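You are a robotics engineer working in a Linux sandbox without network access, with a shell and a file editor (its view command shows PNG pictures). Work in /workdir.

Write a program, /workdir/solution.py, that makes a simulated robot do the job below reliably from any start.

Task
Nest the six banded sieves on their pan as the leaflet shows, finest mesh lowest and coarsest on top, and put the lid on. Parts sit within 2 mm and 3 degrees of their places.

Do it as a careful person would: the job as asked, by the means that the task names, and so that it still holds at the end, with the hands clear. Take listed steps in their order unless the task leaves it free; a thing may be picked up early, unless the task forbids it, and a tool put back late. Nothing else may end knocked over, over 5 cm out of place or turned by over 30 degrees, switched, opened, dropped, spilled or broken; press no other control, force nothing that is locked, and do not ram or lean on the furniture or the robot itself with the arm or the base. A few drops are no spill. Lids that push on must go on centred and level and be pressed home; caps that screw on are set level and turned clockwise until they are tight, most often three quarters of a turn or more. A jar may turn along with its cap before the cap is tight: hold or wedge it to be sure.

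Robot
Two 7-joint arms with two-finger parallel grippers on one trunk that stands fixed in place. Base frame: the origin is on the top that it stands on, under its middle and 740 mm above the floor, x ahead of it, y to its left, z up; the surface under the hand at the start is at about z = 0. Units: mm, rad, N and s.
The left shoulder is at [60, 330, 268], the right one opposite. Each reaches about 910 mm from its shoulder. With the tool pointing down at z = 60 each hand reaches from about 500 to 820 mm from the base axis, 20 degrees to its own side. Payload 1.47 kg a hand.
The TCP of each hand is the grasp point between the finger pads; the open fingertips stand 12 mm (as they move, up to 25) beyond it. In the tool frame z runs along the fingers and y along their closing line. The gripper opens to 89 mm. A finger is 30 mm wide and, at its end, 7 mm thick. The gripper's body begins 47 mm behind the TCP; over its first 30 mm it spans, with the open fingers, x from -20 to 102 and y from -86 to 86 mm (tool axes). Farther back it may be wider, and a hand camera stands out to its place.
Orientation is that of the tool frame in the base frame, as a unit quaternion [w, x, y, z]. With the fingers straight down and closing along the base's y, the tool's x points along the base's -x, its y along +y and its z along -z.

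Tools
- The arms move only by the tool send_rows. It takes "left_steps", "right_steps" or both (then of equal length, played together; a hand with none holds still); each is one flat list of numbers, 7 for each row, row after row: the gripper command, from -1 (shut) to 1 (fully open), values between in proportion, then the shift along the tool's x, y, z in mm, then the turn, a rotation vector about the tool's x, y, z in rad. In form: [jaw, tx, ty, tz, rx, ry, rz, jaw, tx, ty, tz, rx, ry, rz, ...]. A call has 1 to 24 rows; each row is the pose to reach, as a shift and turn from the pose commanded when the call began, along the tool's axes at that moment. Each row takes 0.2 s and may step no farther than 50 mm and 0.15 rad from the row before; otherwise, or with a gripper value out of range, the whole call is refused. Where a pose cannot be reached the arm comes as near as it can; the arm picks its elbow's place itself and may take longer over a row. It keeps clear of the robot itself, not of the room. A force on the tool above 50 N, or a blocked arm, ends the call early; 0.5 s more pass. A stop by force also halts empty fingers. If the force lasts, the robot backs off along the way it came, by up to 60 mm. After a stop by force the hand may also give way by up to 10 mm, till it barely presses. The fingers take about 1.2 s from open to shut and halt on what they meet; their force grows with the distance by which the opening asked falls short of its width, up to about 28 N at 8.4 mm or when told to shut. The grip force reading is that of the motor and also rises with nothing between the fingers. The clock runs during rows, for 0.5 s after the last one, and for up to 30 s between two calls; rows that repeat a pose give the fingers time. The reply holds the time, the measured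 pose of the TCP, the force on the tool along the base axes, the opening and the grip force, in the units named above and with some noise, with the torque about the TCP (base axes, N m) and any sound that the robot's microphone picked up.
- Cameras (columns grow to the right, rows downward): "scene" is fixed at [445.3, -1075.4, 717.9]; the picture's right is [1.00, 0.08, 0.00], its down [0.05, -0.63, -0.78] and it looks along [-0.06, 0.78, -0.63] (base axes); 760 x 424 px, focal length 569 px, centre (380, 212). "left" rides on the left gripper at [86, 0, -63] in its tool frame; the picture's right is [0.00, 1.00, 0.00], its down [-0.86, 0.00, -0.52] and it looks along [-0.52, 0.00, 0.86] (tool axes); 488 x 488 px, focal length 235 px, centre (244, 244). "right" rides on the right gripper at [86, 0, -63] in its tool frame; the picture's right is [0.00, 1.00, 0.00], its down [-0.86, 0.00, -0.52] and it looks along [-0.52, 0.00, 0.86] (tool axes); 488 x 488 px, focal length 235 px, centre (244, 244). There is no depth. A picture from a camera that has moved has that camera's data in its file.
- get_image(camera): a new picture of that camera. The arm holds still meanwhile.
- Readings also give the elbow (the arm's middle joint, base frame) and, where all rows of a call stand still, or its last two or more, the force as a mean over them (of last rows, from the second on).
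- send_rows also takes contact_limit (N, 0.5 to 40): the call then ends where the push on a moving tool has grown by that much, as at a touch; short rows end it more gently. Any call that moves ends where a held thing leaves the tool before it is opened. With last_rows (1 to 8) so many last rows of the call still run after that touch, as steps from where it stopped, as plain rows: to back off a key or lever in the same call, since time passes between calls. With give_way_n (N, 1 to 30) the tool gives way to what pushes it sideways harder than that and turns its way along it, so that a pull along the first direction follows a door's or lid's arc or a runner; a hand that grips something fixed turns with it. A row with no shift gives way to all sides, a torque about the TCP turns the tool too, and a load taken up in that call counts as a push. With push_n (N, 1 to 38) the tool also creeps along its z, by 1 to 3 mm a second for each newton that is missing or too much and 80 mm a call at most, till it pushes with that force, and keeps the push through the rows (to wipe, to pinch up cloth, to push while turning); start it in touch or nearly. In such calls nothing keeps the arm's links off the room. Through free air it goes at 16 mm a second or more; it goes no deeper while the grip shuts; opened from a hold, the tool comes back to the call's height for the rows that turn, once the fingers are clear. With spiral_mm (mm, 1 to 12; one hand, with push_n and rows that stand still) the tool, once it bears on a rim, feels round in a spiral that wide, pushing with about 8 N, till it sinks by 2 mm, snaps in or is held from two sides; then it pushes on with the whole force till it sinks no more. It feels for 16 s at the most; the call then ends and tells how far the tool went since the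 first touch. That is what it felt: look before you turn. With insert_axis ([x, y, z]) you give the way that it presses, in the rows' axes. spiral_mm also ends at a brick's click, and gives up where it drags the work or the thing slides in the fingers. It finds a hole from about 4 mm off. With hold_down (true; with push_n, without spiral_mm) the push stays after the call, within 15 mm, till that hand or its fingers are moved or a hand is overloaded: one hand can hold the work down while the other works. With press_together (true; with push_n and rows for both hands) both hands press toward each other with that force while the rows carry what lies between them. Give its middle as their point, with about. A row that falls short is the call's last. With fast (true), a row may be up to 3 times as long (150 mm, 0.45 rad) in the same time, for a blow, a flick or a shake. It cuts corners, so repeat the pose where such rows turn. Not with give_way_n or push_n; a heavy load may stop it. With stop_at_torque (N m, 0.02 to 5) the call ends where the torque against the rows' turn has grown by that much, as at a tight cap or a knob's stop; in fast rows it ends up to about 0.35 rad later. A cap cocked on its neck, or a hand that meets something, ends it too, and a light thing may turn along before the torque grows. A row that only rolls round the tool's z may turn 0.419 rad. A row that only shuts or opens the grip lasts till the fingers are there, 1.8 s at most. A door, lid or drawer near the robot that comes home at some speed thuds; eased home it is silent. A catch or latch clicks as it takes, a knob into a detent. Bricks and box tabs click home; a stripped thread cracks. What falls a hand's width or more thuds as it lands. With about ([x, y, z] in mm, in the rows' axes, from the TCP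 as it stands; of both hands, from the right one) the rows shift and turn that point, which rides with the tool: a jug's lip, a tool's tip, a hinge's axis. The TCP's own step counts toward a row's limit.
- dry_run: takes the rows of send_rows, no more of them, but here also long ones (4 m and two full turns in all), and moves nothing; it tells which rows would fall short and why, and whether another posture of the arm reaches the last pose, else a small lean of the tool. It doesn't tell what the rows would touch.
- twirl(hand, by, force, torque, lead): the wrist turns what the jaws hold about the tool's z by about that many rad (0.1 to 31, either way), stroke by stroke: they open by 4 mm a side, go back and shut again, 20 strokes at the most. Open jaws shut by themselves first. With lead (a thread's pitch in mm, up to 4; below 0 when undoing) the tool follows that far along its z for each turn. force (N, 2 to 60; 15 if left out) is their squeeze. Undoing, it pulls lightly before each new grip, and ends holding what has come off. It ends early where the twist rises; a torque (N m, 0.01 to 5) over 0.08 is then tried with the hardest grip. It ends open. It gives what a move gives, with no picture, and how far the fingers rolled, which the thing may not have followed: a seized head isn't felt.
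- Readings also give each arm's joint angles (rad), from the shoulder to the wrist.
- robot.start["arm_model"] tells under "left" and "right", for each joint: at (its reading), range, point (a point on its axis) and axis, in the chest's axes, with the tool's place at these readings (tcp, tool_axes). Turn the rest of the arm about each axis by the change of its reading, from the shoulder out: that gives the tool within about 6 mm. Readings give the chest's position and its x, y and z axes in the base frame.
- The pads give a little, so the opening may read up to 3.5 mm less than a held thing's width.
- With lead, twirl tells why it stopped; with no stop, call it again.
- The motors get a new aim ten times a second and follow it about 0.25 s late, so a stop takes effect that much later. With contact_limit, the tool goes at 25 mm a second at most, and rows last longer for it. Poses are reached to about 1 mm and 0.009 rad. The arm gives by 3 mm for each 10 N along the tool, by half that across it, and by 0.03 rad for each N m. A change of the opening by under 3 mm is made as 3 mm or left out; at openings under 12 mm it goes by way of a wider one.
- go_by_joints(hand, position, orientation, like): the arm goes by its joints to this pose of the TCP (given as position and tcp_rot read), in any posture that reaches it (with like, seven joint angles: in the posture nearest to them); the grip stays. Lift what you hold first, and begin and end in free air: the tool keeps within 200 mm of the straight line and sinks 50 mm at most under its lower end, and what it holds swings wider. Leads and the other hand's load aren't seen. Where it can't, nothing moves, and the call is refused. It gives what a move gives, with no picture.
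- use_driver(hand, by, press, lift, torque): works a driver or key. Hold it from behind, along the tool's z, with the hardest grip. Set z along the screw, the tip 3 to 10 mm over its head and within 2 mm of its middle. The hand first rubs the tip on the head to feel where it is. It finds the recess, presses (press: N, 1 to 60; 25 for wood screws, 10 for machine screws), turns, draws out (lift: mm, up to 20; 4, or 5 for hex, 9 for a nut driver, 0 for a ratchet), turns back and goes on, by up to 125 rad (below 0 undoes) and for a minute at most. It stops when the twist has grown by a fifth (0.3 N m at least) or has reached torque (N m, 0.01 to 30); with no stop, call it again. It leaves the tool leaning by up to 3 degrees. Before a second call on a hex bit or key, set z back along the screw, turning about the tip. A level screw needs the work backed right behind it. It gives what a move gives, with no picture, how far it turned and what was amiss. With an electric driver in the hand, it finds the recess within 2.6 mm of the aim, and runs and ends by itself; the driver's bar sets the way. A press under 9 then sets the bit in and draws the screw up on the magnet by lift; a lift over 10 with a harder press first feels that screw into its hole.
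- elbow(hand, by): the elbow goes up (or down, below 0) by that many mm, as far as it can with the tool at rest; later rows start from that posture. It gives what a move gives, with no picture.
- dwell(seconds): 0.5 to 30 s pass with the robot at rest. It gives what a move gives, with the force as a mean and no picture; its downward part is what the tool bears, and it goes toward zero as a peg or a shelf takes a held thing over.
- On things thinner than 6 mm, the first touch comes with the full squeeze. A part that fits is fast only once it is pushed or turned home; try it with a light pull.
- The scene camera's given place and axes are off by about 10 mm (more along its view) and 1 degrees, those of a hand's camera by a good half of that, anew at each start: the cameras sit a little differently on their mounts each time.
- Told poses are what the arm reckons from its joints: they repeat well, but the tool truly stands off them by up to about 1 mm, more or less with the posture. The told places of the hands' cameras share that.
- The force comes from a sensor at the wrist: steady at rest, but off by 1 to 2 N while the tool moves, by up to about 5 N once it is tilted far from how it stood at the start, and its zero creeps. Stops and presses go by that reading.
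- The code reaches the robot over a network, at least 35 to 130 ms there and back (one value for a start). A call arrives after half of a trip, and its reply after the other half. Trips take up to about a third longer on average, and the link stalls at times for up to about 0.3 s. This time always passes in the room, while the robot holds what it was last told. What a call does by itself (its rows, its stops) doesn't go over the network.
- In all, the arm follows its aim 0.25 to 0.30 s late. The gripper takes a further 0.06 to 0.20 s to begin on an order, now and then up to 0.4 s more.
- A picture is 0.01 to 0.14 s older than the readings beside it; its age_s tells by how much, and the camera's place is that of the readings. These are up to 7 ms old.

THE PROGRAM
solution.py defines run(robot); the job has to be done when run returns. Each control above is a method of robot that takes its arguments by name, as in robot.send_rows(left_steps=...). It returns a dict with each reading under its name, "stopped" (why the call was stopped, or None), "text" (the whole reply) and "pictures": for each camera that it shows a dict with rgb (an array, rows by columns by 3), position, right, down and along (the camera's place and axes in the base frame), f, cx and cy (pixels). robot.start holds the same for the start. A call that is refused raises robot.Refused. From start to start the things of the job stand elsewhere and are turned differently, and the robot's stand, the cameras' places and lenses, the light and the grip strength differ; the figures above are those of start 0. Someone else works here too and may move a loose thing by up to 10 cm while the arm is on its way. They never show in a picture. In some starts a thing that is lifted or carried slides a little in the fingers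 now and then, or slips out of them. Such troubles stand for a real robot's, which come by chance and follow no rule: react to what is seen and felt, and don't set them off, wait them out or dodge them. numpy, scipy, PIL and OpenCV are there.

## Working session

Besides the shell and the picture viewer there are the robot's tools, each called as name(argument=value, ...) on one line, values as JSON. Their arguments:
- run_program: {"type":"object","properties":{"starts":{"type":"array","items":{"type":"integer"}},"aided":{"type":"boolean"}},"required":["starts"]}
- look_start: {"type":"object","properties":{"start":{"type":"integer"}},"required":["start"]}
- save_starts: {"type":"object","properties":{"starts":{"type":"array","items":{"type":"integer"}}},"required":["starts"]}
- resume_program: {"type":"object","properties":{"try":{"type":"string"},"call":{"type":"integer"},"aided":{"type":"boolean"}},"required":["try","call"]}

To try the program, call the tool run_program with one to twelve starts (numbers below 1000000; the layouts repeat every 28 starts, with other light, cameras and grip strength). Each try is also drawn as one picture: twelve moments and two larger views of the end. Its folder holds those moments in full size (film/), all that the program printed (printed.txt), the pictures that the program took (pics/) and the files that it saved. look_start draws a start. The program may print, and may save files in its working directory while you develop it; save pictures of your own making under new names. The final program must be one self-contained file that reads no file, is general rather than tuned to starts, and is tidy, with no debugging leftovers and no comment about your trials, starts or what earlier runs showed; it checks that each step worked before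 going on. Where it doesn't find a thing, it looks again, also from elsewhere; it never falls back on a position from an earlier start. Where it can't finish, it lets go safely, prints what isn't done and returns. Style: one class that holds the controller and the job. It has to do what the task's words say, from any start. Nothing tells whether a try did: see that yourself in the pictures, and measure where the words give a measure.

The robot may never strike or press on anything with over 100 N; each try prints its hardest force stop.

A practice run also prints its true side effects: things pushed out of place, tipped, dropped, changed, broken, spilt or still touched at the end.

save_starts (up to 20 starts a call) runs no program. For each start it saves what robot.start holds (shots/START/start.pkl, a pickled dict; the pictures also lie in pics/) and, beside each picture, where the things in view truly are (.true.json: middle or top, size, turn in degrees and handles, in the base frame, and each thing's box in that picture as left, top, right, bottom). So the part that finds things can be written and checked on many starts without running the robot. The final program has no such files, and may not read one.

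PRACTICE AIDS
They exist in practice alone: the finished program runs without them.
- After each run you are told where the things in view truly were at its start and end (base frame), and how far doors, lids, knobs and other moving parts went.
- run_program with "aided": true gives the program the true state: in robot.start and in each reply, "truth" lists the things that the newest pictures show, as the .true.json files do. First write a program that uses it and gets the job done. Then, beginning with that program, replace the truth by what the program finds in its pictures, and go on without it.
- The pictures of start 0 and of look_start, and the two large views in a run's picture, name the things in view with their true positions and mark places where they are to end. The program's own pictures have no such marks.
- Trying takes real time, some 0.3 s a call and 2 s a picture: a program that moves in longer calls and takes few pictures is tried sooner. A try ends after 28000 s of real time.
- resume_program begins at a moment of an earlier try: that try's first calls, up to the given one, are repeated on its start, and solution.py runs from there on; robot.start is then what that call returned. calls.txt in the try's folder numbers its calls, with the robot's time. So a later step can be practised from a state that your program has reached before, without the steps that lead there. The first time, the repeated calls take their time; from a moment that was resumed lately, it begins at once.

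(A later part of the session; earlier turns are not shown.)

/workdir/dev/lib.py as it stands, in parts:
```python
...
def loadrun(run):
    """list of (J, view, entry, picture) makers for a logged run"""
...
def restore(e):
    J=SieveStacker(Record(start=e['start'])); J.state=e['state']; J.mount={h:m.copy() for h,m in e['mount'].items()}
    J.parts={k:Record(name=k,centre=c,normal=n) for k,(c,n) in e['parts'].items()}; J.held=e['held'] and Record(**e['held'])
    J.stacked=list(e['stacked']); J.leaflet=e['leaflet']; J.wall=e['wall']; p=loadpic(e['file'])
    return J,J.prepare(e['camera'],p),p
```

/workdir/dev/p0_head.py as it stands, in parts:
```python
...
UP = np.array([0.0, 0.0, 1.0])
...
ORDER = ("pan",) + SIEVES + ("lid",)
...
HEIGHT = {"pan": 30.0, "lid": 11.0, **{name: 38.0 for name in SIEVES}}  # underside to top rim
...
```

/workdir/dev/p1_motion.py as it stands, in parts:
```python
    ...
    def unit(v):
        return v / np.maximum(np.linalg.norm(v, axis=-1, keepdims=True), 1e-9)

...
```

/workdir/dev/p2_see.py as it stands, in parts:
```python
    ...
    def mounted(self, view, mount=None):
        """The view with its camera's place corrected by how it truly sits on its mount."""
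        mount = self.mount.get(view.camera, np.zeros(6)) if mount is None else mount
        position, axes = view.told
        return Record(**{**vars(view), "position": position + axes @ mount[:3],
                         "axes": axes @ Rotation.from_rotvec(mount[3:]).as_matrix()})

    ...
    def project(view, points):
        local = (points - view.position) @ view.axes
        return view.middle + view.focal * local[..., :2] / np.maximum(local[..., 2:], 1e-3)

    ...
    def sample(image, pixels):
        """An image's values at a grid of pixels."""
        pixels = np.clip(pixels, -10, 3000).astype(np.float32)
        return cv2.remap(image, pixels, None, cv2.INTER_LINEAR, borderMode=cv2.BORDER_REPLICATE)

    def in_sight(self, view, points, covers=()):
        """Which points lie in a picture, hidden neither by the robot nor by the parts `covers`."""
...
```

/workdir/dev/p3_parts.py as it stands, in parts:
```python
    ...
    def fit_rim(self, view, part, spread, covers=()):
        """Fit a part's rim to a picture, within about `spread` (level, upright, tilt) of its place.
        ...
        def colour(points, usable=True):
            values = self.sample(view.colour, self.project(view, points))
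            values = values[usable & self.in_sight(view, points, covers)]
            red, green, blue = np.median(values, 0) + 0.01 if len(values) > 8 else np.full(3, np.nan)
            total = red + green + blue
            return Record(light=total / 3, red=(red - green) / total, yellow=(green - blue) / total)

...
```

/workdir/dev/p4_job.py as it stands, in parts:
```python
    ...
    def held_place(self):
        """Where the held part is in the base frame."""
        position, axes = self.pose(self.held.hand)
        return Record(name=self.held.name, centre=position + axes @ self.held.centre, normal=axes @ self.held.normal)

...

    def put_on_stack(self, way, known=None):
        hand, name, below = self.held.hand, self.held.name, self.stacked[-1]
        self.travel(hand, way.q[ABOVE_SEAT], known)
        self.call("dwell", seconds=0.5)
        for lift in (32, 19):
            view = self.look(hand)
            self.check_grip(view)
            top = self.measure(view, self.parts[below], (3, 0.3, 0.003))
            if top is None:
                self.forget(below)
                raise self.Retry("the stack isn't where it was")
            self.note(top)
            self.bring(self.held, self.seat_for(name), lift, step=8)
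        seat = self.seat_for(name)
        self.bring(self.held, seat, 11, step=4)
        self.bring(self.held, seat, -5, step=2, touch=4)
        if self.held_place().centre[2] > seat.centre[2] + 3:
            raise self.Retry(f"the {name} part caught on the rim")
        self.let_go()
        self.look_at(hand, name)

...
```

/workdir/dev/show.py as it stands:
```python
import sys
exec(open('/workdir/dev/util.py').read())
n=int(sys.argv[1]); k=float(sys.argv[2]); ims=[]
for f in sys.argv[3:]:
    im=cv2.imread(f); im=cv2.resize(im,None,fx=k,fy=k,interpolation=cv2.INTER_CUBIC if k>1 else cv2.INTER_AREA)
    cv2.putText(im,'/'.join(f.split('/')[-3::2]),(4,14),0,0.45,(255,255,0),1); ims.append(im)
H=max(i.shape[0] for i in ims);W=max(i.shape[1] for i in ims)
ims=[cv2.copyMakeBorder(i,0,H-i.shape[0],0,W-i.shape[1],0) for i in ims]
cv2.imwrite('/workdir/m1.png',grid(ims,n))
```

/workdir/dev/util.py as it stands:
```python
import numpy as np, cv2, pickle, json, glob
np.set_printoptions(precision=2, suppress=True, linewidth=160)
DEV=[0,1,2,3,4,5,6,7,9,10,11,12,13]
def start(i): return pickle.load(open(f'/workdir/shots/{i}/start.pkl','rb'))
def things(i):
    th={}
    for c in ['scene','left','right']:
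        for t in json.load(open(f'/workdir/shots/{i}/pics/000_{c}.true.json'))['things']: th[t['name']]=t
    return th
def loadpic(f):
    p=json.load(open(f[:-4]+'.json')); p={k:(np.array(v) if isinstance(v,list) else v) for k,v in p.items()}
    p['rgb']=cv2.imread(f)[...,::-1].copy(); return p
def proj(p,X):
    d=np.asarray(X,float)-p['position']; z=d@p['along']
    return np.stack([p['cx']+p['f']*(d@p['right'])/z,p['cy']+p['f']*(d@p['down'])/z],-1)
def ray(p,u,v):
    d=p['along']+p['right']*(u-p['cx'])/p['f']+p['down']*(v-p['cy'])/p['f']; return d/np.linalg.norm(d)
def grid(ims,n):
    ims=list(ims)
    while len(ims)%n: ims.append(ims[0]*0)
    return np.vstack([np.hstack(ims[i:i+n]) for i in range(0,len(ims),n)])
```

View /workdir/m1.png

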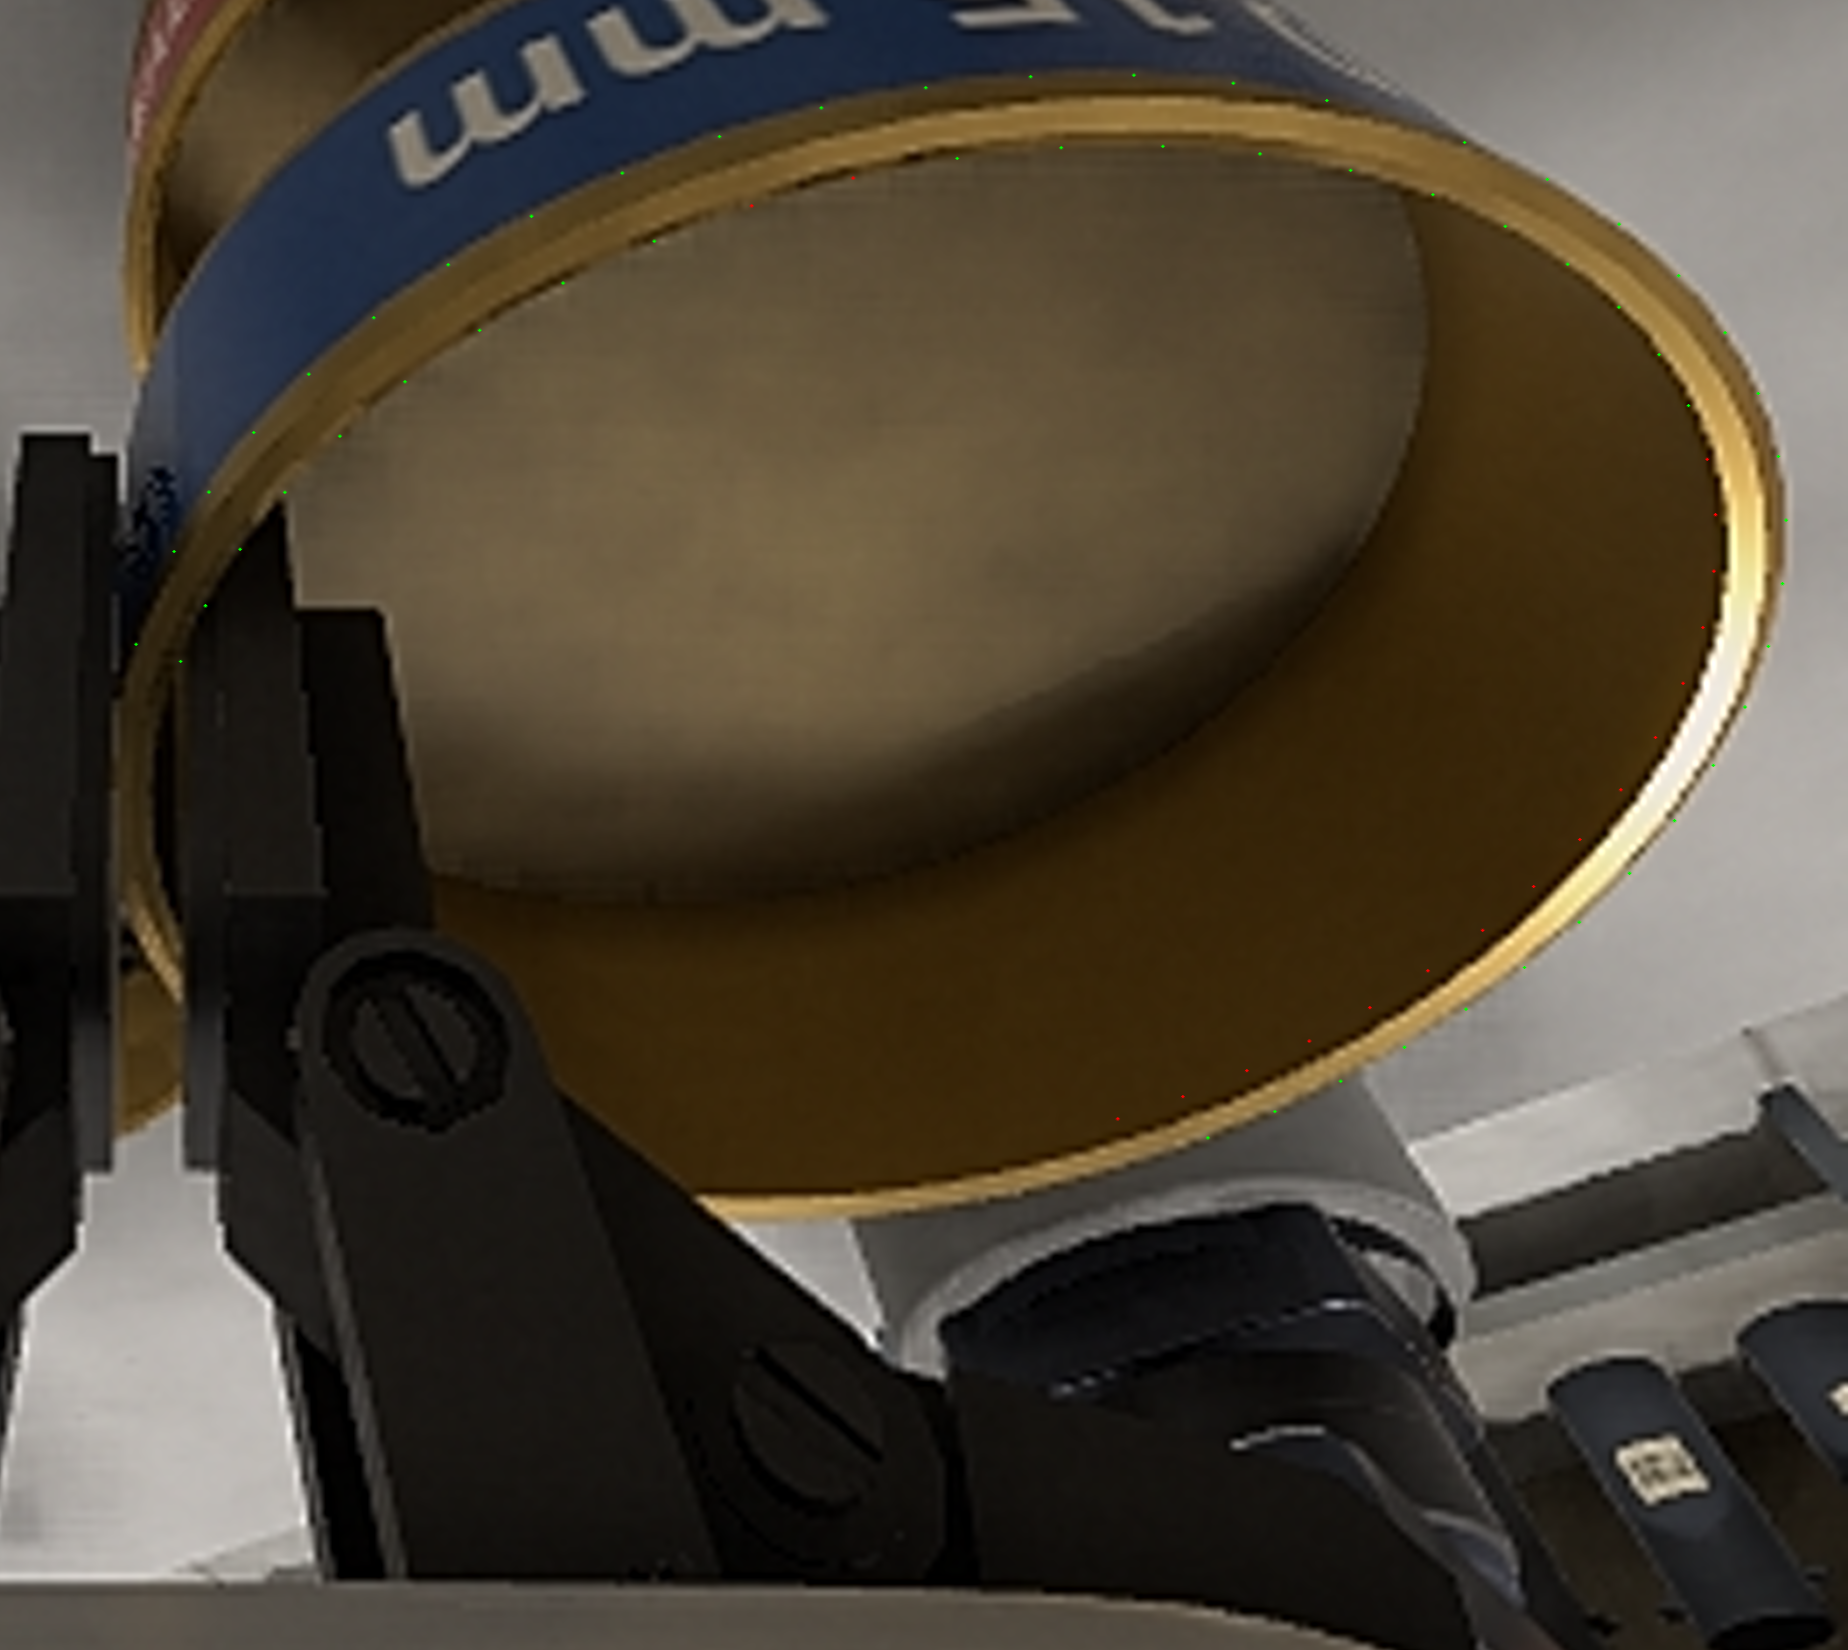

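```bash
cd /workdir; cat > dev/t_res.py <<'E'
exec(open('/workdir/dev/lib.py').read())
ims=[]
for run,ns in (('006_start5',(58,67,108,130)),('006_start0',(52,92))):
  L=loadrun(run)
  for n in ns:
    e=min(L,key=lambda x:abs(x['n']-n))
    J,v,p=restore(e)
    part=J.held_place() if J.held else J.parts['blue']
    f=J.fit_rim(v,part,(2,2,.03))
    d=v.position-f.centre; a0=np.arctan2(d[1],d[0])
    a=a0+np.linspace(-np.pi,np.pi,1500); r=np.linspace(42,60,270)
    P=f.centre+r[:,None,None]*np.c_[np.cos(a),np.sin(a),0*a]
    im=cv2.remap(p['rgb'][...,::-1].copy(),J.project(v,P).astype(np.float32),None,cv2.INTER_CUBIC)
    for rr in range(42,61): cv2.line(im,(0,(rr-42)*15),(10,(rr-42)*15),(255,255,255)); cv2.putText(im,str(rr),(12,(rr-42)*15+4),0,.35,(255,255,255))
    print(run,e['n'],f.name,np.hypot(*d[:2]),d[2]); ims.append(im)
cv2.imwrite('m1.png',np.vstack(ims))
E
python3 dev/t_res.py
```

```text
006_start5 58 blue 105.12567993282401 104.68091878124363
006_start5 67 blue 104.28770084385805 72.53051656470522
006_start5 108 green 102.93962419970558 72.40698240638582
006_start5 130 white 105.0710600441127 71.78349238036594
006_start0 52 blue 102.45406341636809 70.66455324066038
006_start0 92 green 98.95874102178597 68.5748866673579
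```

View /workdir/m1.png

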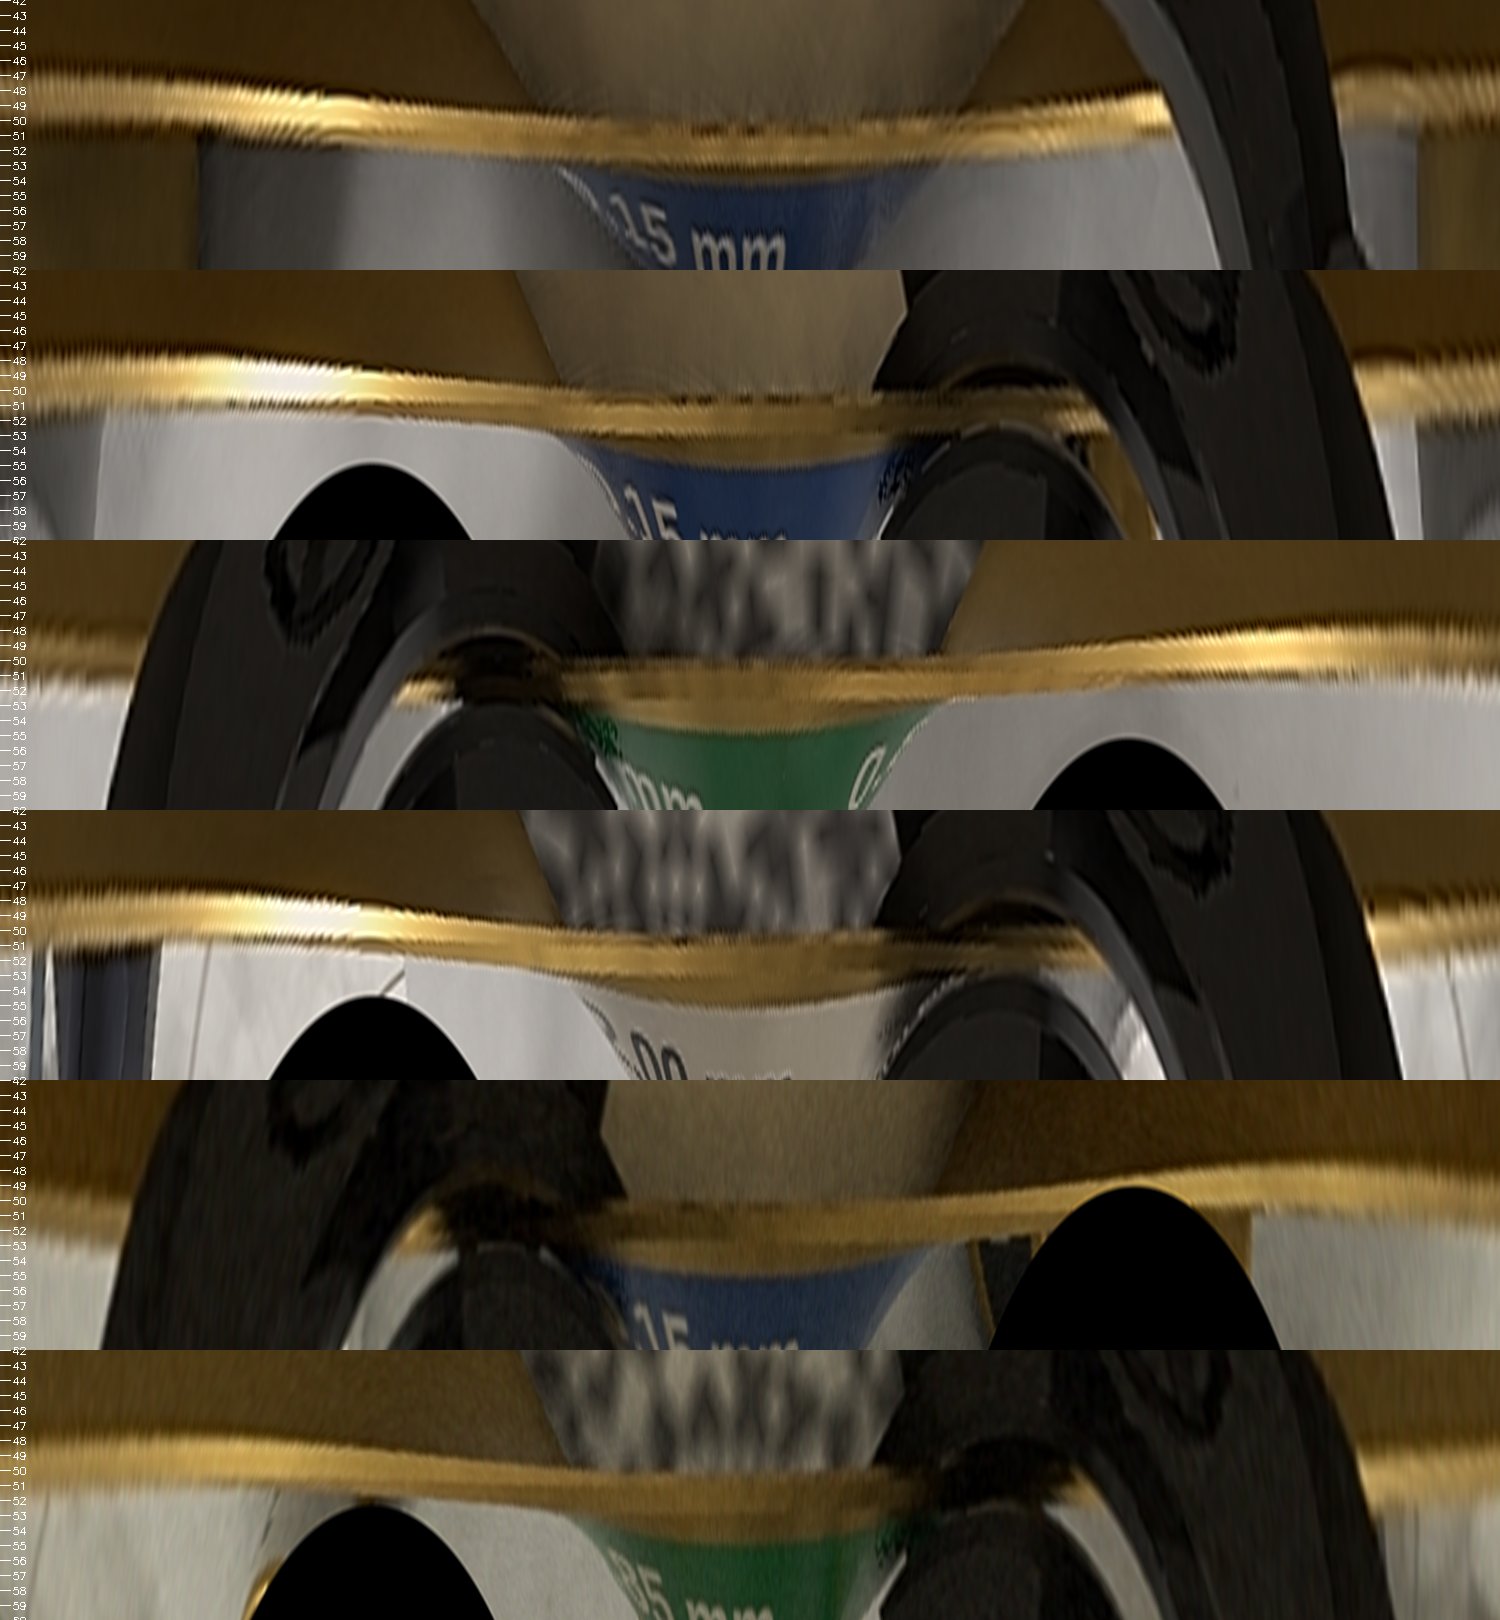

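```bash
cd /workdir; cat > dev/t_geo.py <<'E'
exec(open('/workdir/dev/lib.py').read())
from scipy.sparse import lil_matrix
# circle: r, depth, angle range, channel, sign
C={'Afar':(49.7,1.0,75,180,'lum',1),'Anear':(49.7,1.0,0,50,'gold',1),'S':(52.2,0.2,80,180,'gold',-1),'B':(52.2,0.2,0,40,'lum',-1),'D':(51.6,5,0,35,'gold',-1),'F':(49.5,29,100,180,'gold',1),'E':(51.6,29,0,30,'gold',1)}
names=list(C)
items=[]; mounts=[]
for run in ('006_start5','006_start0','006_start13'):
  L=loadrun(run); mi=len(mounts); mounts.append(None)
  for e in L:
    if e['n']>230 or e['why'][1] not in('look_at','put_on_stack'): continue
    J,v,p=restore(e); mounts[mi]=J.mount[e['camera']]
    if J.held: name=J.held.name
    else:
        pos=J.pose(e['camera'])[0]; name=min(J.parts,key=lambda k:np.linalg.norm(J.parts[k].centre-pos))
    if name in('lid','pan') or name not in e['true']: continue
    t=e['true'][name]; c=np.array(t['centre'])+[0,0,19.]
    f=J.fit_rim(v,Record(name=name,centre=c,normal=UP),(2,2,.02))
    if f is None or f.found<.6: continue
    items.append(Record(J=J,v=v,name=name,true=c,standing=t['centre'][2]==19,mi=mi,pose=np.r_[c if J.held else f.centre,0,0],held=bool(J.held),lum=np.sqrt(v.colour.mean(2)+.05)))
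print(len(items))
a=np.linspace(0,2*np.pi,120,endpoint=False); out=np.c_[np.cos(a),np.sin(a),0*a]
def pts(pose,r,d,o): return pose[:3]+Rotation.from_rotvec([pose[3],pose[4],0]).apply(r*o-d*UP)
geo=np.array([C[n][:2] for n in names],float); mounts=np.array(mounts)
for it,reach in enumerate((4,2.5,1.5,1.2)):
    for I in items:
        v=I.J.mounted(I.v,mounts[I.mi]); d=v.position-I.pose[:3]; phi=np.degrees(np.abs((a-np.arctan2(d[1],d[0])+np.pi)%(2*np.pi)-np.pi)); I.obs=[]
        for k,n in enumerate(names):
            _,_,lo,hi,ch,sg=C[n]
            if n in('Anear','F') and I.name in('red','blue'): continue
            if n in('D','E') and I.name=='yellow': continue
            if n=='E' : continue
            P=pts(I.pose,*geo[k],out); ok=(phi>=lo)&(phi<=hi)&I.J.in_sight(v,P)
            if n=='F':
                rr=P-v.position; hit=v.position+rr*((I.pose[2]-v.position[2])/rr[:,2:]); ok&=np.hypot(*(hit-I.pose[:3])[:,:2].T)<47
            if ok.sum()<3: continue
            px=I.J.project(v,P[ok]); tg=I.J.unit(I.J.project(v,pts(I.pose,*geo[k],out[ok]+.01*np.cross(UP,out[ok])))-px); nr=tg[:,::-1]*[1,-1]
            nr*=np.sign(((I.J.project(v,pts(I.pose,geo[k,0]+1,geo[k,1],out[ok]))-px)*nr).sum(1))[:,None]
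            st=np.arange(-8,8.01,.25); prof=I.J.sample(v.gold if ch=='gold' else I.lum,px[:,None]+nr[:,None]*st[:,None])
            sl=4*sg*ndimage.gaussian_filter(prof,(.7,2),order=(0,1),mode='nearest')
            pk=np.clip((sl*(np.abs(st)<=reach)).argmax(1),1,len(st)-2); b,t_,af=(sl[np.arange(len(pk)),pk+i] for i in(-1,0,1))
            good=(t_>0.025)&(t_>=b)&(t_>=af); off=st[pk]+.25*(af-b)/np.maximum(2*(2*t_-b-af),1e-6)
            I.obs.append((k,out[ok][good],(px+nr*off[:,None])[good],nr[good]))
    ng=geo.size; nm=mounts.size
    def parts(x):
        g=x[:ng].reshape(-1,2); m=x[ng:ng+nm].reshape(-1,6); P=x[ng+nm:].reshape(-1,5); R=[(g-np.array([C[n][:2] for n in names])).ravel()/3,(m/np.repeat([8,.015],3)).ravel()]
        for I,pose in zip(items,P):
            v=I.J.mounted(I.v,m[I.mi])
            R.append(np.concatenate([(pose[:3]-I.true)/.5,pose[3:]/(.003 if I.standing else .015)]+[((I.J.project(v,pts(pose,*g[k],o))-px)*nr).sum(1)/.6 for k,o,px,nr in I.obs]))
        return R
    x0=np.r_[geo.ravel(),mounts.ravel(),np.ravel([I.pose for I in items])]
    R=parts(x0); S=lil_matrix((sum(map(len,R)),len(x0)),dtype=int); i=len(R[0])+len(R[1]); S[:i,:ng+nm]=1
    for j,r in enumerate(R[2:]): S[i:i+len(r),:ng+nm]=1; S[i:i+len(r),ng+nm+5*j:ng+nm+5*j+5]=1; i+=len(r)
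    s=least_squares(lambda x:np.concatenate(parts(x)),x0,jac_sparsity=S,loss='soft_l1',x_scale='jac',max_nfev=25)
    x=s.x; geo=x[:ng].reshape(-1,2); mounts=x[ng:ng+nm].reshape(-1,6)
    for I,pose in zip(items,x[ng+nm:].reshape(-1,5)): I.pose=pose
    print(it,dict(zip(names,geo.round(2).tolist())),np.median(np.abs(s.fun))*.6)
print(mounts[:,:3],np.degrees(mounts[:,3:]))
for h in (0,1): print('held',h,np.mean([I.pose[:3]-I.true for I in items if I.held==h],0),np.std([I.pose[:3]-I.true for I in items if I.held==h],0))
for k,n in enumerate(names):
    rs=[];ph=[]
    for I in items:
        v=I.J.mounted(I.v,mounts[I.mi]); d=I.J.unit((v.position-I.pose[:3])*[1,1,0])
        for kk,o,px,nr in I.obs:
            if kk==k: rs+=list(((px-I.J.project(v,pts(I.pose,*geo[k],o)))*nr).sum(1)); ph+=list(np.degrees(np.arccos(np.clip(o@d,-1,1))))
    rs,ph=np.array(rs),np.array(ph)
    print(n,len(rs),[(b,round(float(np.median(rs[(ph>=b)&(ph<b+15)])),2)) for b in range(0,180,15) if ((ph>=b)&(ph<b+15)).sum()>10], np.median(np.abs(rs)) if len(rs) else 0)
E
time python3 dev/t_geo.py
```

```text
110
0 {'Afar': [49.48, 1.17], 'Anear': [49.22, 1.46], 'S': [52.56, 0.96], 'B': [52.48, 0.68], 'D': [51.56, 5.68], 'F': [49.45, 28.26], 'E': [51.6, 29.0]} 0.13954410436169687
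1 {'Afar': [49.55, 1.28], 'Anear': [49.3, 1.27], 'S': [52.64, 1.09], 'B': [52.55, 0.7], 'D': [51.67, 5.42], 'F': [49.51, 28.39], 'E': [51.6, 29.0]} 0.132728840534763
2 {'Afar': [49.55, 1.26], 'Anear': [49.27, 1.32], 'S': [52.63, 1.06], 'B': [52.61, 0.55], 'D': [51.64, 5.49], 'F': [49.51, 28.37], 'E': [51.6, 29.0]} 0.12494532551977866
3 {'Afar': [49.54, 1.25], 'Anear': [49.27, 1.32], 'S': [52.62, 1.04], 'B': [52.6, 0.56], 'D': [51.62, 5.53], 'F': [49.51, 28.36], 'E': [51.6, 29.0]} 0.12365825910240441
[[-0.89 -0.85 -7.74]
 [ 2.69  0.98 -3.92]
 [ 2.57  7.24 -0.96]] [[ 0.24 -0.07 -0.07]
 [ 0.25  0.25  0.11]
 [-0.45  0.07 -0.19]]
held 0 [-0.04 -0.03  0.  ] [0.26 0.32 0.25]
held 1 [0.01 0.04 0.01] [0.38 0.35 0.32]
Afar 4685 [(75, 0.01), (90, -0.01), (105, -0.02), (120, -0.06), (135, -0.03), (150, -0.01), (165, 0.01)] 0.09050177909627342
Anear 2621 [(0, 0.0), (15, 0.01), (30, 0.02), (45, -0.02)] 0.15601283233970537
S 4201 [(75, -0.02), (90, -0.01), (105, 0.01), (120, 0.02), (135, 0.02), (150, 0.02), (165, 0.01)] 0.10878740434189035
B 2257 [(0, 0.03), (15, 0.0), (30, -0.08)] 0.1644577142200761
D 2250 [(0, -0.05), (15, 0.03), (30, 0.09)] 0.16844263971016415
F 3289 [(90, 0.01), (105, 0.04), (120, -0.03), (135, 0.0), (150, -0.01), (165, -0.03)] 0.1249514951013138
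E 0 [] 0
real	0m51.907s
user	1m5.813s
sys	0m0.776s
```

```bash
cd /workdir; python3 - <<'E'
exec(open('/workdir/dev/lib.py').read())
L=loadrun('006_start0')
for e in L[-8:]: print(e['n'],e['file'][-13:],e['why'],e['held'] and e['held']['name'])
L=loadrun('006_start13')
for e in L: 
    if e['n']>135: print(e['n'],e['file'][-13:],e['why'],e['held'] and e['held']['name'])
E
python3 dev/show.py 2 1.9 $(ls runs/006_start0/pics/*.png | tail -4)
```

```text
149 176_right.png ['step', 'put_on_stack'] black
151 179_right.png ['step', 'put_on_stack'] black
157 185_right.png ['put_on_stack', 'look_at'] None
161 190_right.png ['pick', 'look_at'] None
163 192_right.png ['pick', 'look_at'] None
170 200_right.png ['step', 'put_on_stack'] lid
172 202_right.png ['step', 'put_on_stack'] lid
178 209_right.png ['put_on_stack', 'look_at'] None
138 166_right.png ['step', 'search'] green
141 169_right.png ['step', 'search'] green
144 173_right.png ['step', 'search'] green
147 176_right.png ['step', 'put_on_stack'] green
149 178_right.png ['step', 'put_on_stack'] green
155 185_right.png ['put_on_stack', 'look_at'] None
158 188_right.png ['pick', 'look_at'] None
160 190_right.png ['pick', 'look_at'] None
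166 197_right.png ['step', 'put_on_stack'] green
169 200_right.png ['step', 'search'] green
172 203_right.png ['step', 'put_on_stack'] green
175 206_right.png ['step', 'search'] green
178 210_right.png ['step', 'put_on_stack'] green
181 213_right.png ['step', 'search'] green
184 216_right.png ['step', 'put_on_stack'] green
187 219_right.png ['step', 'search'] green
190 223_right.png ['step', 'put_on_stack'] green
```

View /workdir/m1.png

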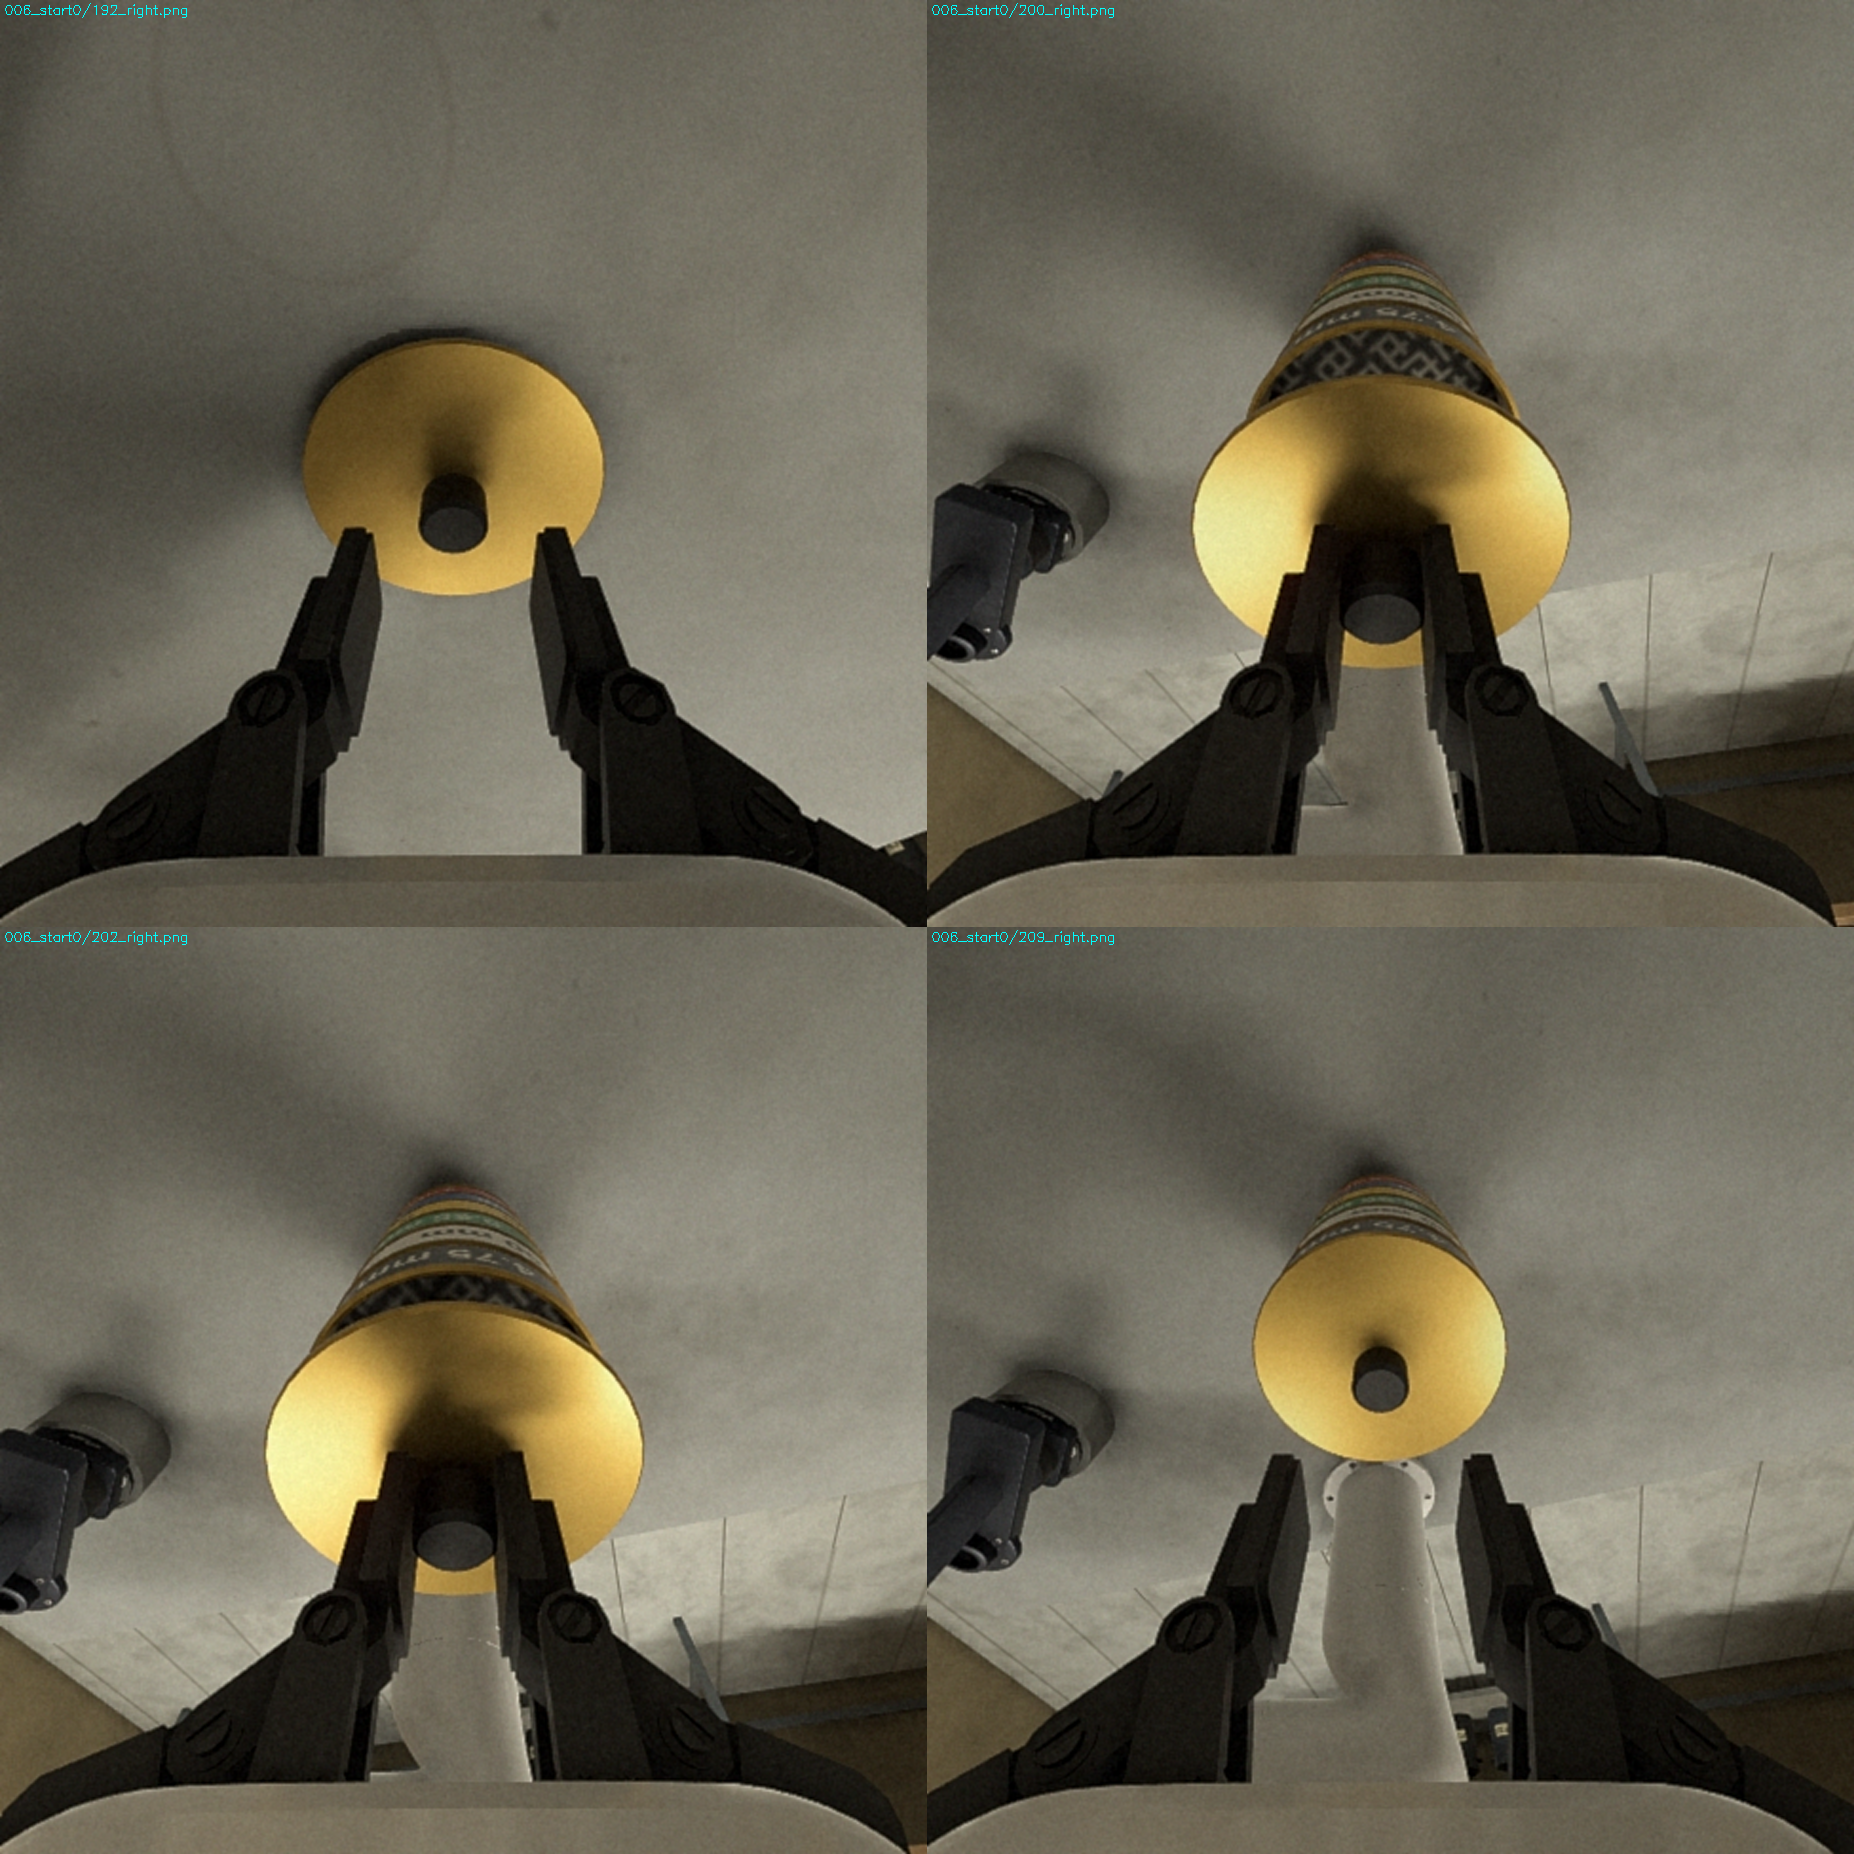

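```bash
cd /workdir; python3 - <<'E'
s=open('dev/t_geo.py').read()
s=s.replace("""C={'Afar':(49.7,1.0,75,180,'lum',1),'Anear':(49.7,1.0,0,50,'gold',1),'S':(52.2,0.2,80,180,'gold',-1),'B':(52.2,0.2,0,40,'lum',-1),'D':(51.6,5,0,35,'gold',-1),'F':(49.5,29,100,180,'gold',1),'E':(51.6,29,0,30,'gold',1)}""",
"""C={'Afar':(49.5,0,75,180,'gold',1),'Anear':(49.5,0,0,50,'gold',1),'S':(52.5,0,80,180,'gold',-1),'B':(52.5,0,0,40,'gold',-1),'D':(51.6,4.4,0,35,'gold',-1),'F':(49.5,27.3,100,180,'gold',1),
'yE':(51.6,29,0,30,'gold',-1),'pA':(49.5,0,75,180,'gold',1),'pAn':(49.5,0,0,50,'gold',1),'pS':(52.5,0,80,180,'gold',-1),'pB':(52.5,0,0,35,'gold',-1),'pE':(51.5,30,0,30,'gold',-1),'lS':(52.5,0,80,180,'gold',-1),'lB':(52.5,0,0,40,'lum',-1),'lE':(52.5,3,0,40,'gold',-1)}""")
s=s.replace("""    if e['n']>230 or e['why'][1] not in('look_at','put_on_stack'): continue""","""    if 230<e['n']<650 or e['why'][1] not in('look_at','put_on_stack','calibrate'): continue""")
a=s.index("    if J.held: name"); b=s.index("print(len(items))")
s=s[:a]+"""    pos=J.pose(e['camera'])[0]
    nm=[J.held.name] if J.held else [min(J.parts,key=lambda k:np.linalg.norm(J.parts[k].centre-pos))]
    if e['why'][1]=='calibrate': nm=list(J.parts); continue_=0
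    else: nm+=[k for k in('pan','lid') if k not in nm and k in J.parts and (k=='lid' or len(J.stacked)==1 and 'red' in J.parts and J.parts['red'].centre[2]<45)]
    for name in nm:
      if name not in e['true']: continue
      t=e['true'][name]; c=np.array(t['centre'])+[0,0,{'pan':15,'lid':-5.5}.get(name,19.)]; standing=t['centre'][2]<20
      if standing: c[2]=HEIGHT[name]
      if np.linalg.norm(c-v.position)>300 or np.hypot(*(c-v.position)[:2])>1.6*(v.position-c)[2]: continue
      if e['why'][1]=='calibrate': v=J.mounted(v,[x for x in L if x['why'][1]=='look_at'][0]['mount'][e['camera']])
      f=J.fit_rim(v,Record(name=name,centre=c,normal=UP),(2,2,.02))
      if f is None or f.found<.5: continue
      items.append(Record(J=J,v=v,name=name,true=c,standing=standing,mi=mi,pose=np.r_[c if J.held else f.centre,0,0],held=bool(J.held),lum=np.sqrt(v.colour.mean(2)+.05)))
"""+s[b:]
s=s.replace("""            if n in('D','E') and I.name=='yellow': continue
            if n=='E' : continue""","""            if n=='D' and I.name=='yellow': continue
            if (n[0]=='p')!=(I.name=='pan') or (n[0]=='l')!=(I.name=='lid') or (n=='yE' and not(I.name=='yellow' and I.standing)): continue
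            if n=='lE' and not(I.standing or I.held): continue""")
s=s.replace("R=[(g-np.array([C[n][:2] for n in names])).ravel()/3,","R=[((g-np.array([C[n][:2] for n in names]))/np.array([[3,.01 if n=='S' else 3] for n in names])).ravel(),")
s=s.replace("for h in (0,1): print('held',h,","for k in ORDER: print(k,sum(I.name==k for I in items),np.mean([I.pose[:3]-I.true for I in items if I.name==k],0))\nfor h in (0,1): print('held',h,")
open('dev/t_geo2.py','w').write(s)
E
time python3 dev/t_geo2.py
```

```text
179
0 {'Afar': [49.37, 0.41], 'Anear': [49.2, -0.04], 'S': [52.78, 0.0], 'B': [52.44, 1.43], 'D': [51.93, 3.39], 'F': [49.54, 27.17], 'yE': [51.63, 29.23], 'pA': [48.65, -1.49], 'pAn': [49.81, 0.75], 'pS': [53.03, 0.7], 'pB': [52.74, -0.01], 'pE': [51.71, 29.06], 'lS': [53.66, -0.39], 'lB': [53.01, -0.2], 'lE': [52.9, 0.63]} 0.2479447933899924
1 {'Afar': [49.36, 0.28], 'Anear': [49.09, 0.06], 'S': [52.79, 0.0], 'B': [51.92, 3.3], 'D': [51.8, 3.62], 'F': [49.43, 27.06], 'yE': [51.46, 29.64], 'pA': [48.76, -1.45], 'pAn': [50.21, -0.36], 'pS': [53.03, 0.48], 'pB': [53.06, -0.39], 'pE': [51.95, 28.6], 'lS': [54.76, 0.03], 'lB': [53.78, 0.58], 'lE': [53.82, 0.53]} 0.21265353630711142
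2 {'Afar': [49.32, 0.26], 'Anear': [49.07, 0.3], 'S': [52.7, -0.0], 'B': [51.8, 3.81], 'D': [51.73, 3.96], 'F': [49.43, 27.11], 'yE': [51.61, 28.99], 'pA': [49.13, 0.65], 'pAn': [49.91, -0.57], 'pS': [52.86, 0.22], 'pB': [52.98, -0.44], 'pE': [51.77, 28.89], 'lS': [54.99, 0.28], 'lB': [54.02, 0.58], 'lE': [54.04, 0.36]} 0.1925318892954507
3 {'Afar': [49.31, 0.26], 'Anear': [49.09, 0.23], 'S': [52.7, 0.0], 'B': [51.77, 3.84], 'D': [51.72, 3.95], 'F': [49.47, 27.18], 'yE': [51.74, 28.49], 'pA': [49.21, 0.47], 'pAn': [49.85, -0.31], 'pS': [52.81, 0.1], 'pB': [52.96, -0.34], 'pE': [51.79, 28.85], 'lS': [55.1, 0.4], 'lB': [54.29, 0.09], 'lE': [54.14, 0.26]} 0.18086229848022084
[[-0.62  0.05 -7.91]
 [ 2.55  1.76 -5.08]
 [ 2.69  7.89 -1.69]] [[ 0.26 -0.18  0.1 ]
 [ 0.3   0.31  0.04]
 [-0.47  0.06 -0.13]]
pan 9 [-0.15 -0.1   0.  ]
red 22 [-0.31  0.09 -0.04]
blue 19 [-0.3   0.22 -0.01]
yellow 25 [ 0.04 -0.11  0.31]
green 25 [ 0.08 -0.02  0.07]
white 17 [-0.07 -0.04 -0.02]
black 39 [-0.06  0.05  0.04]
lid 23 [ 0.41 -0.23 -1.04]
held 0 [-0.08 -0.04 -0.25] [0.81 0.7  1.27]
held 1 [0.08 0.06 0.3 ] [0.82 0.59 1.33]
Afar 5053 [(75, 0.07), (90, 0.02), (105, 0.03), (120, 0.03), (135, -0.04), (150, -0.23), (165, -0.29)] 0.27182469626690353
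Anear 3175 [(0, -0.0), (15, 0.02), (30, 0.05), (45, 0.01)] 0.19512327187899722
S 5067 [(75, -0.09), (90, -0.05), (105, 0.01), (120, 0.07), (135, 0.08), (150, 0.13), (165, 0.11)] 0.18537091523214363
B 3276 [(0, -0.01), (15, 0.0), (30, 0.02)] 0.15228004065387402
D 2715 [(0, -0.02), (15, 0.01), (30, 0.02)] 0.12446022046475053
F 4042 [(90, -0.06), (105, -0.01), (120, -0.02), (135, 0.03), (150, 0.03), (165, 0.01)] 0.1561135342086483
yE 219 [(0, 0.04), (15, -0.02)] 0.14739299380869833
pA 38 [(75, 0.04), (90, -0.19)] 0.1869327515226326
pAn 22 [] 0.1414078305124739
pS 295 [(75, 0.03), (90, 0.02), (105, 0.04), (120, 0.06), (135, 0.09), (150, -0.02), (165, -0.06)] 0.09156108960144474
pB 178 [(0, -0.1), (15, 0.08), (30, 0.29)] 0.23406762221562127
pE 159 [(0, -0.04), (15, 0.01)] 0.13445754938932786
lS 863 [(75, 0.01), (90, 0.08), (105, -0.05), (120, -0.08), (135, -0.07), (150, 0.03), (165, 0.1)] 0.12932223957065928
lB 506 [(0, -0.07), (15, 0.07), (30, 0.07)] 0.17669024374499465
lE 317 [(0, -0.06), (15, 0.11), (30, -0.17)] 0.26963688236340955
real	1m49.766s
user	2m9.947s
sys	0m0.868s
```

```bash
cd /workdir; cat > dev/t_res.py <<'E'
exec(open('/workdir/dev/lib.py').read())
ims=[]
M={'006_start5':np.r_[-0.89,-0.85,-7.74,np.radians([0.24,-0.07,-0.07])],'006_start0':np.r_[2.69,0.98,-3.92,np.radians([.25,.25,.11])]}
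for run,ns in (('006_start0',(161,163,170,172,178)),('006_start5',(690,))):
  L=loadrun(run)
  for n in ns:
    e=min(L,key=lambda x:abs(x['n']-n))
    J,v,p=restore(e); m=M[run].copy(); m[:3]+=1.1*np.array([0,-.52,.86])*-1; v=J.mounted(v,m)
    c=np.array(e['true']['lid']['centre'])+[0,0,-5.5]
    if c[2]<13: c[2]=11
    d=v.position-c; a0=np.arctan2(d[1],d[0])
    a=a0+np.linspace(-np.pi,np.pi,1500); r=np.linspace(42,60,270)
    P=c+r[:,None,None]*np.c_[np.cos(a),np.sin(a),0*a]
    im=cv2.remap(p['rgb'][...,::-1].copy(),J.project(v,P).astype(np.float32),None,cv2.INTER_CUBIC)
    for rr in range(42,61): cv2.line(im,(0,(rr-42)*15),(10,(rr-42)*15),(255,255,255)); cv2.putText(im,str(rr),(12,(rr-42)*15+4),0,.35,(255,255,255))
    im[157,::6]=(255,255,0)
    print(run,e['n'],e['true']['lid'],np.hypot(*d[:2]),d[2]); ims.append(im)
cv2.imwrite('m1.png',np.vstack(ims))
E
python3 dev/t_res.py
```

```text
006_start0 161 {'name': 'small sieve lid', 'centre': [678.0, -406.0, 17.0], 'size': [105.0, 105.0, 33.0], 'yaw': 113.0, 'tilt': 0, 'foot_top_z': [0.0, 33.0]} 84.68831251962331 165.8770724
006_start0 163 {'name': 'small sieve lid', 'centre': [678.0, -406.0, 17.0], 'size': [105.0, 105.0, 33.0], 'yaw': 113.0, 'tilt': 0, 'foot_top_z': [0.0, 33.0]} 88.39869702256337 130.0810598
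006_start0 170 {'name': 'small sieve lid', 'centre': [302.0, -195.0, 270.0], 'size': [105.0, 105.0, 33.0], 'yaw': 153.0, 'tilt': 1, 'foot_top_z': [253.0, 287.0]} 86.84669844726496 94.97484320000001
006_start0 172 {'name': 'small sieve lid', 'centre': [302.0, -195.0, 252.0], 'size': [105.0, 105.0, 33.0], 'yaw': 153.0, 'tilt': 1, 'foot_top_z': [234.0, 270.0]} 86.41762891894501 95.39467979999995
006_start0 178 {'name': 'small sieve lid', 'centre': [302.0, -195.0, 222.0], 'size': [105.0, 105.0, 33.0], 'yaw': 153.0, 'tilt': 1, 'foot_top_z': [205.0, 239.0]} 85.9705911569214 164.91450379999998
006_start5 692 {'name': 'small sieve lid', 'centre': [271.0, -52.0, 269.0], 'size': [105.0, 105.0, 33.0], 'yaw': -49.0, 'tilt': 2, 'foot_top_z': [251.0, 287.0]} 91.01718360023868 98.27959440000001
```

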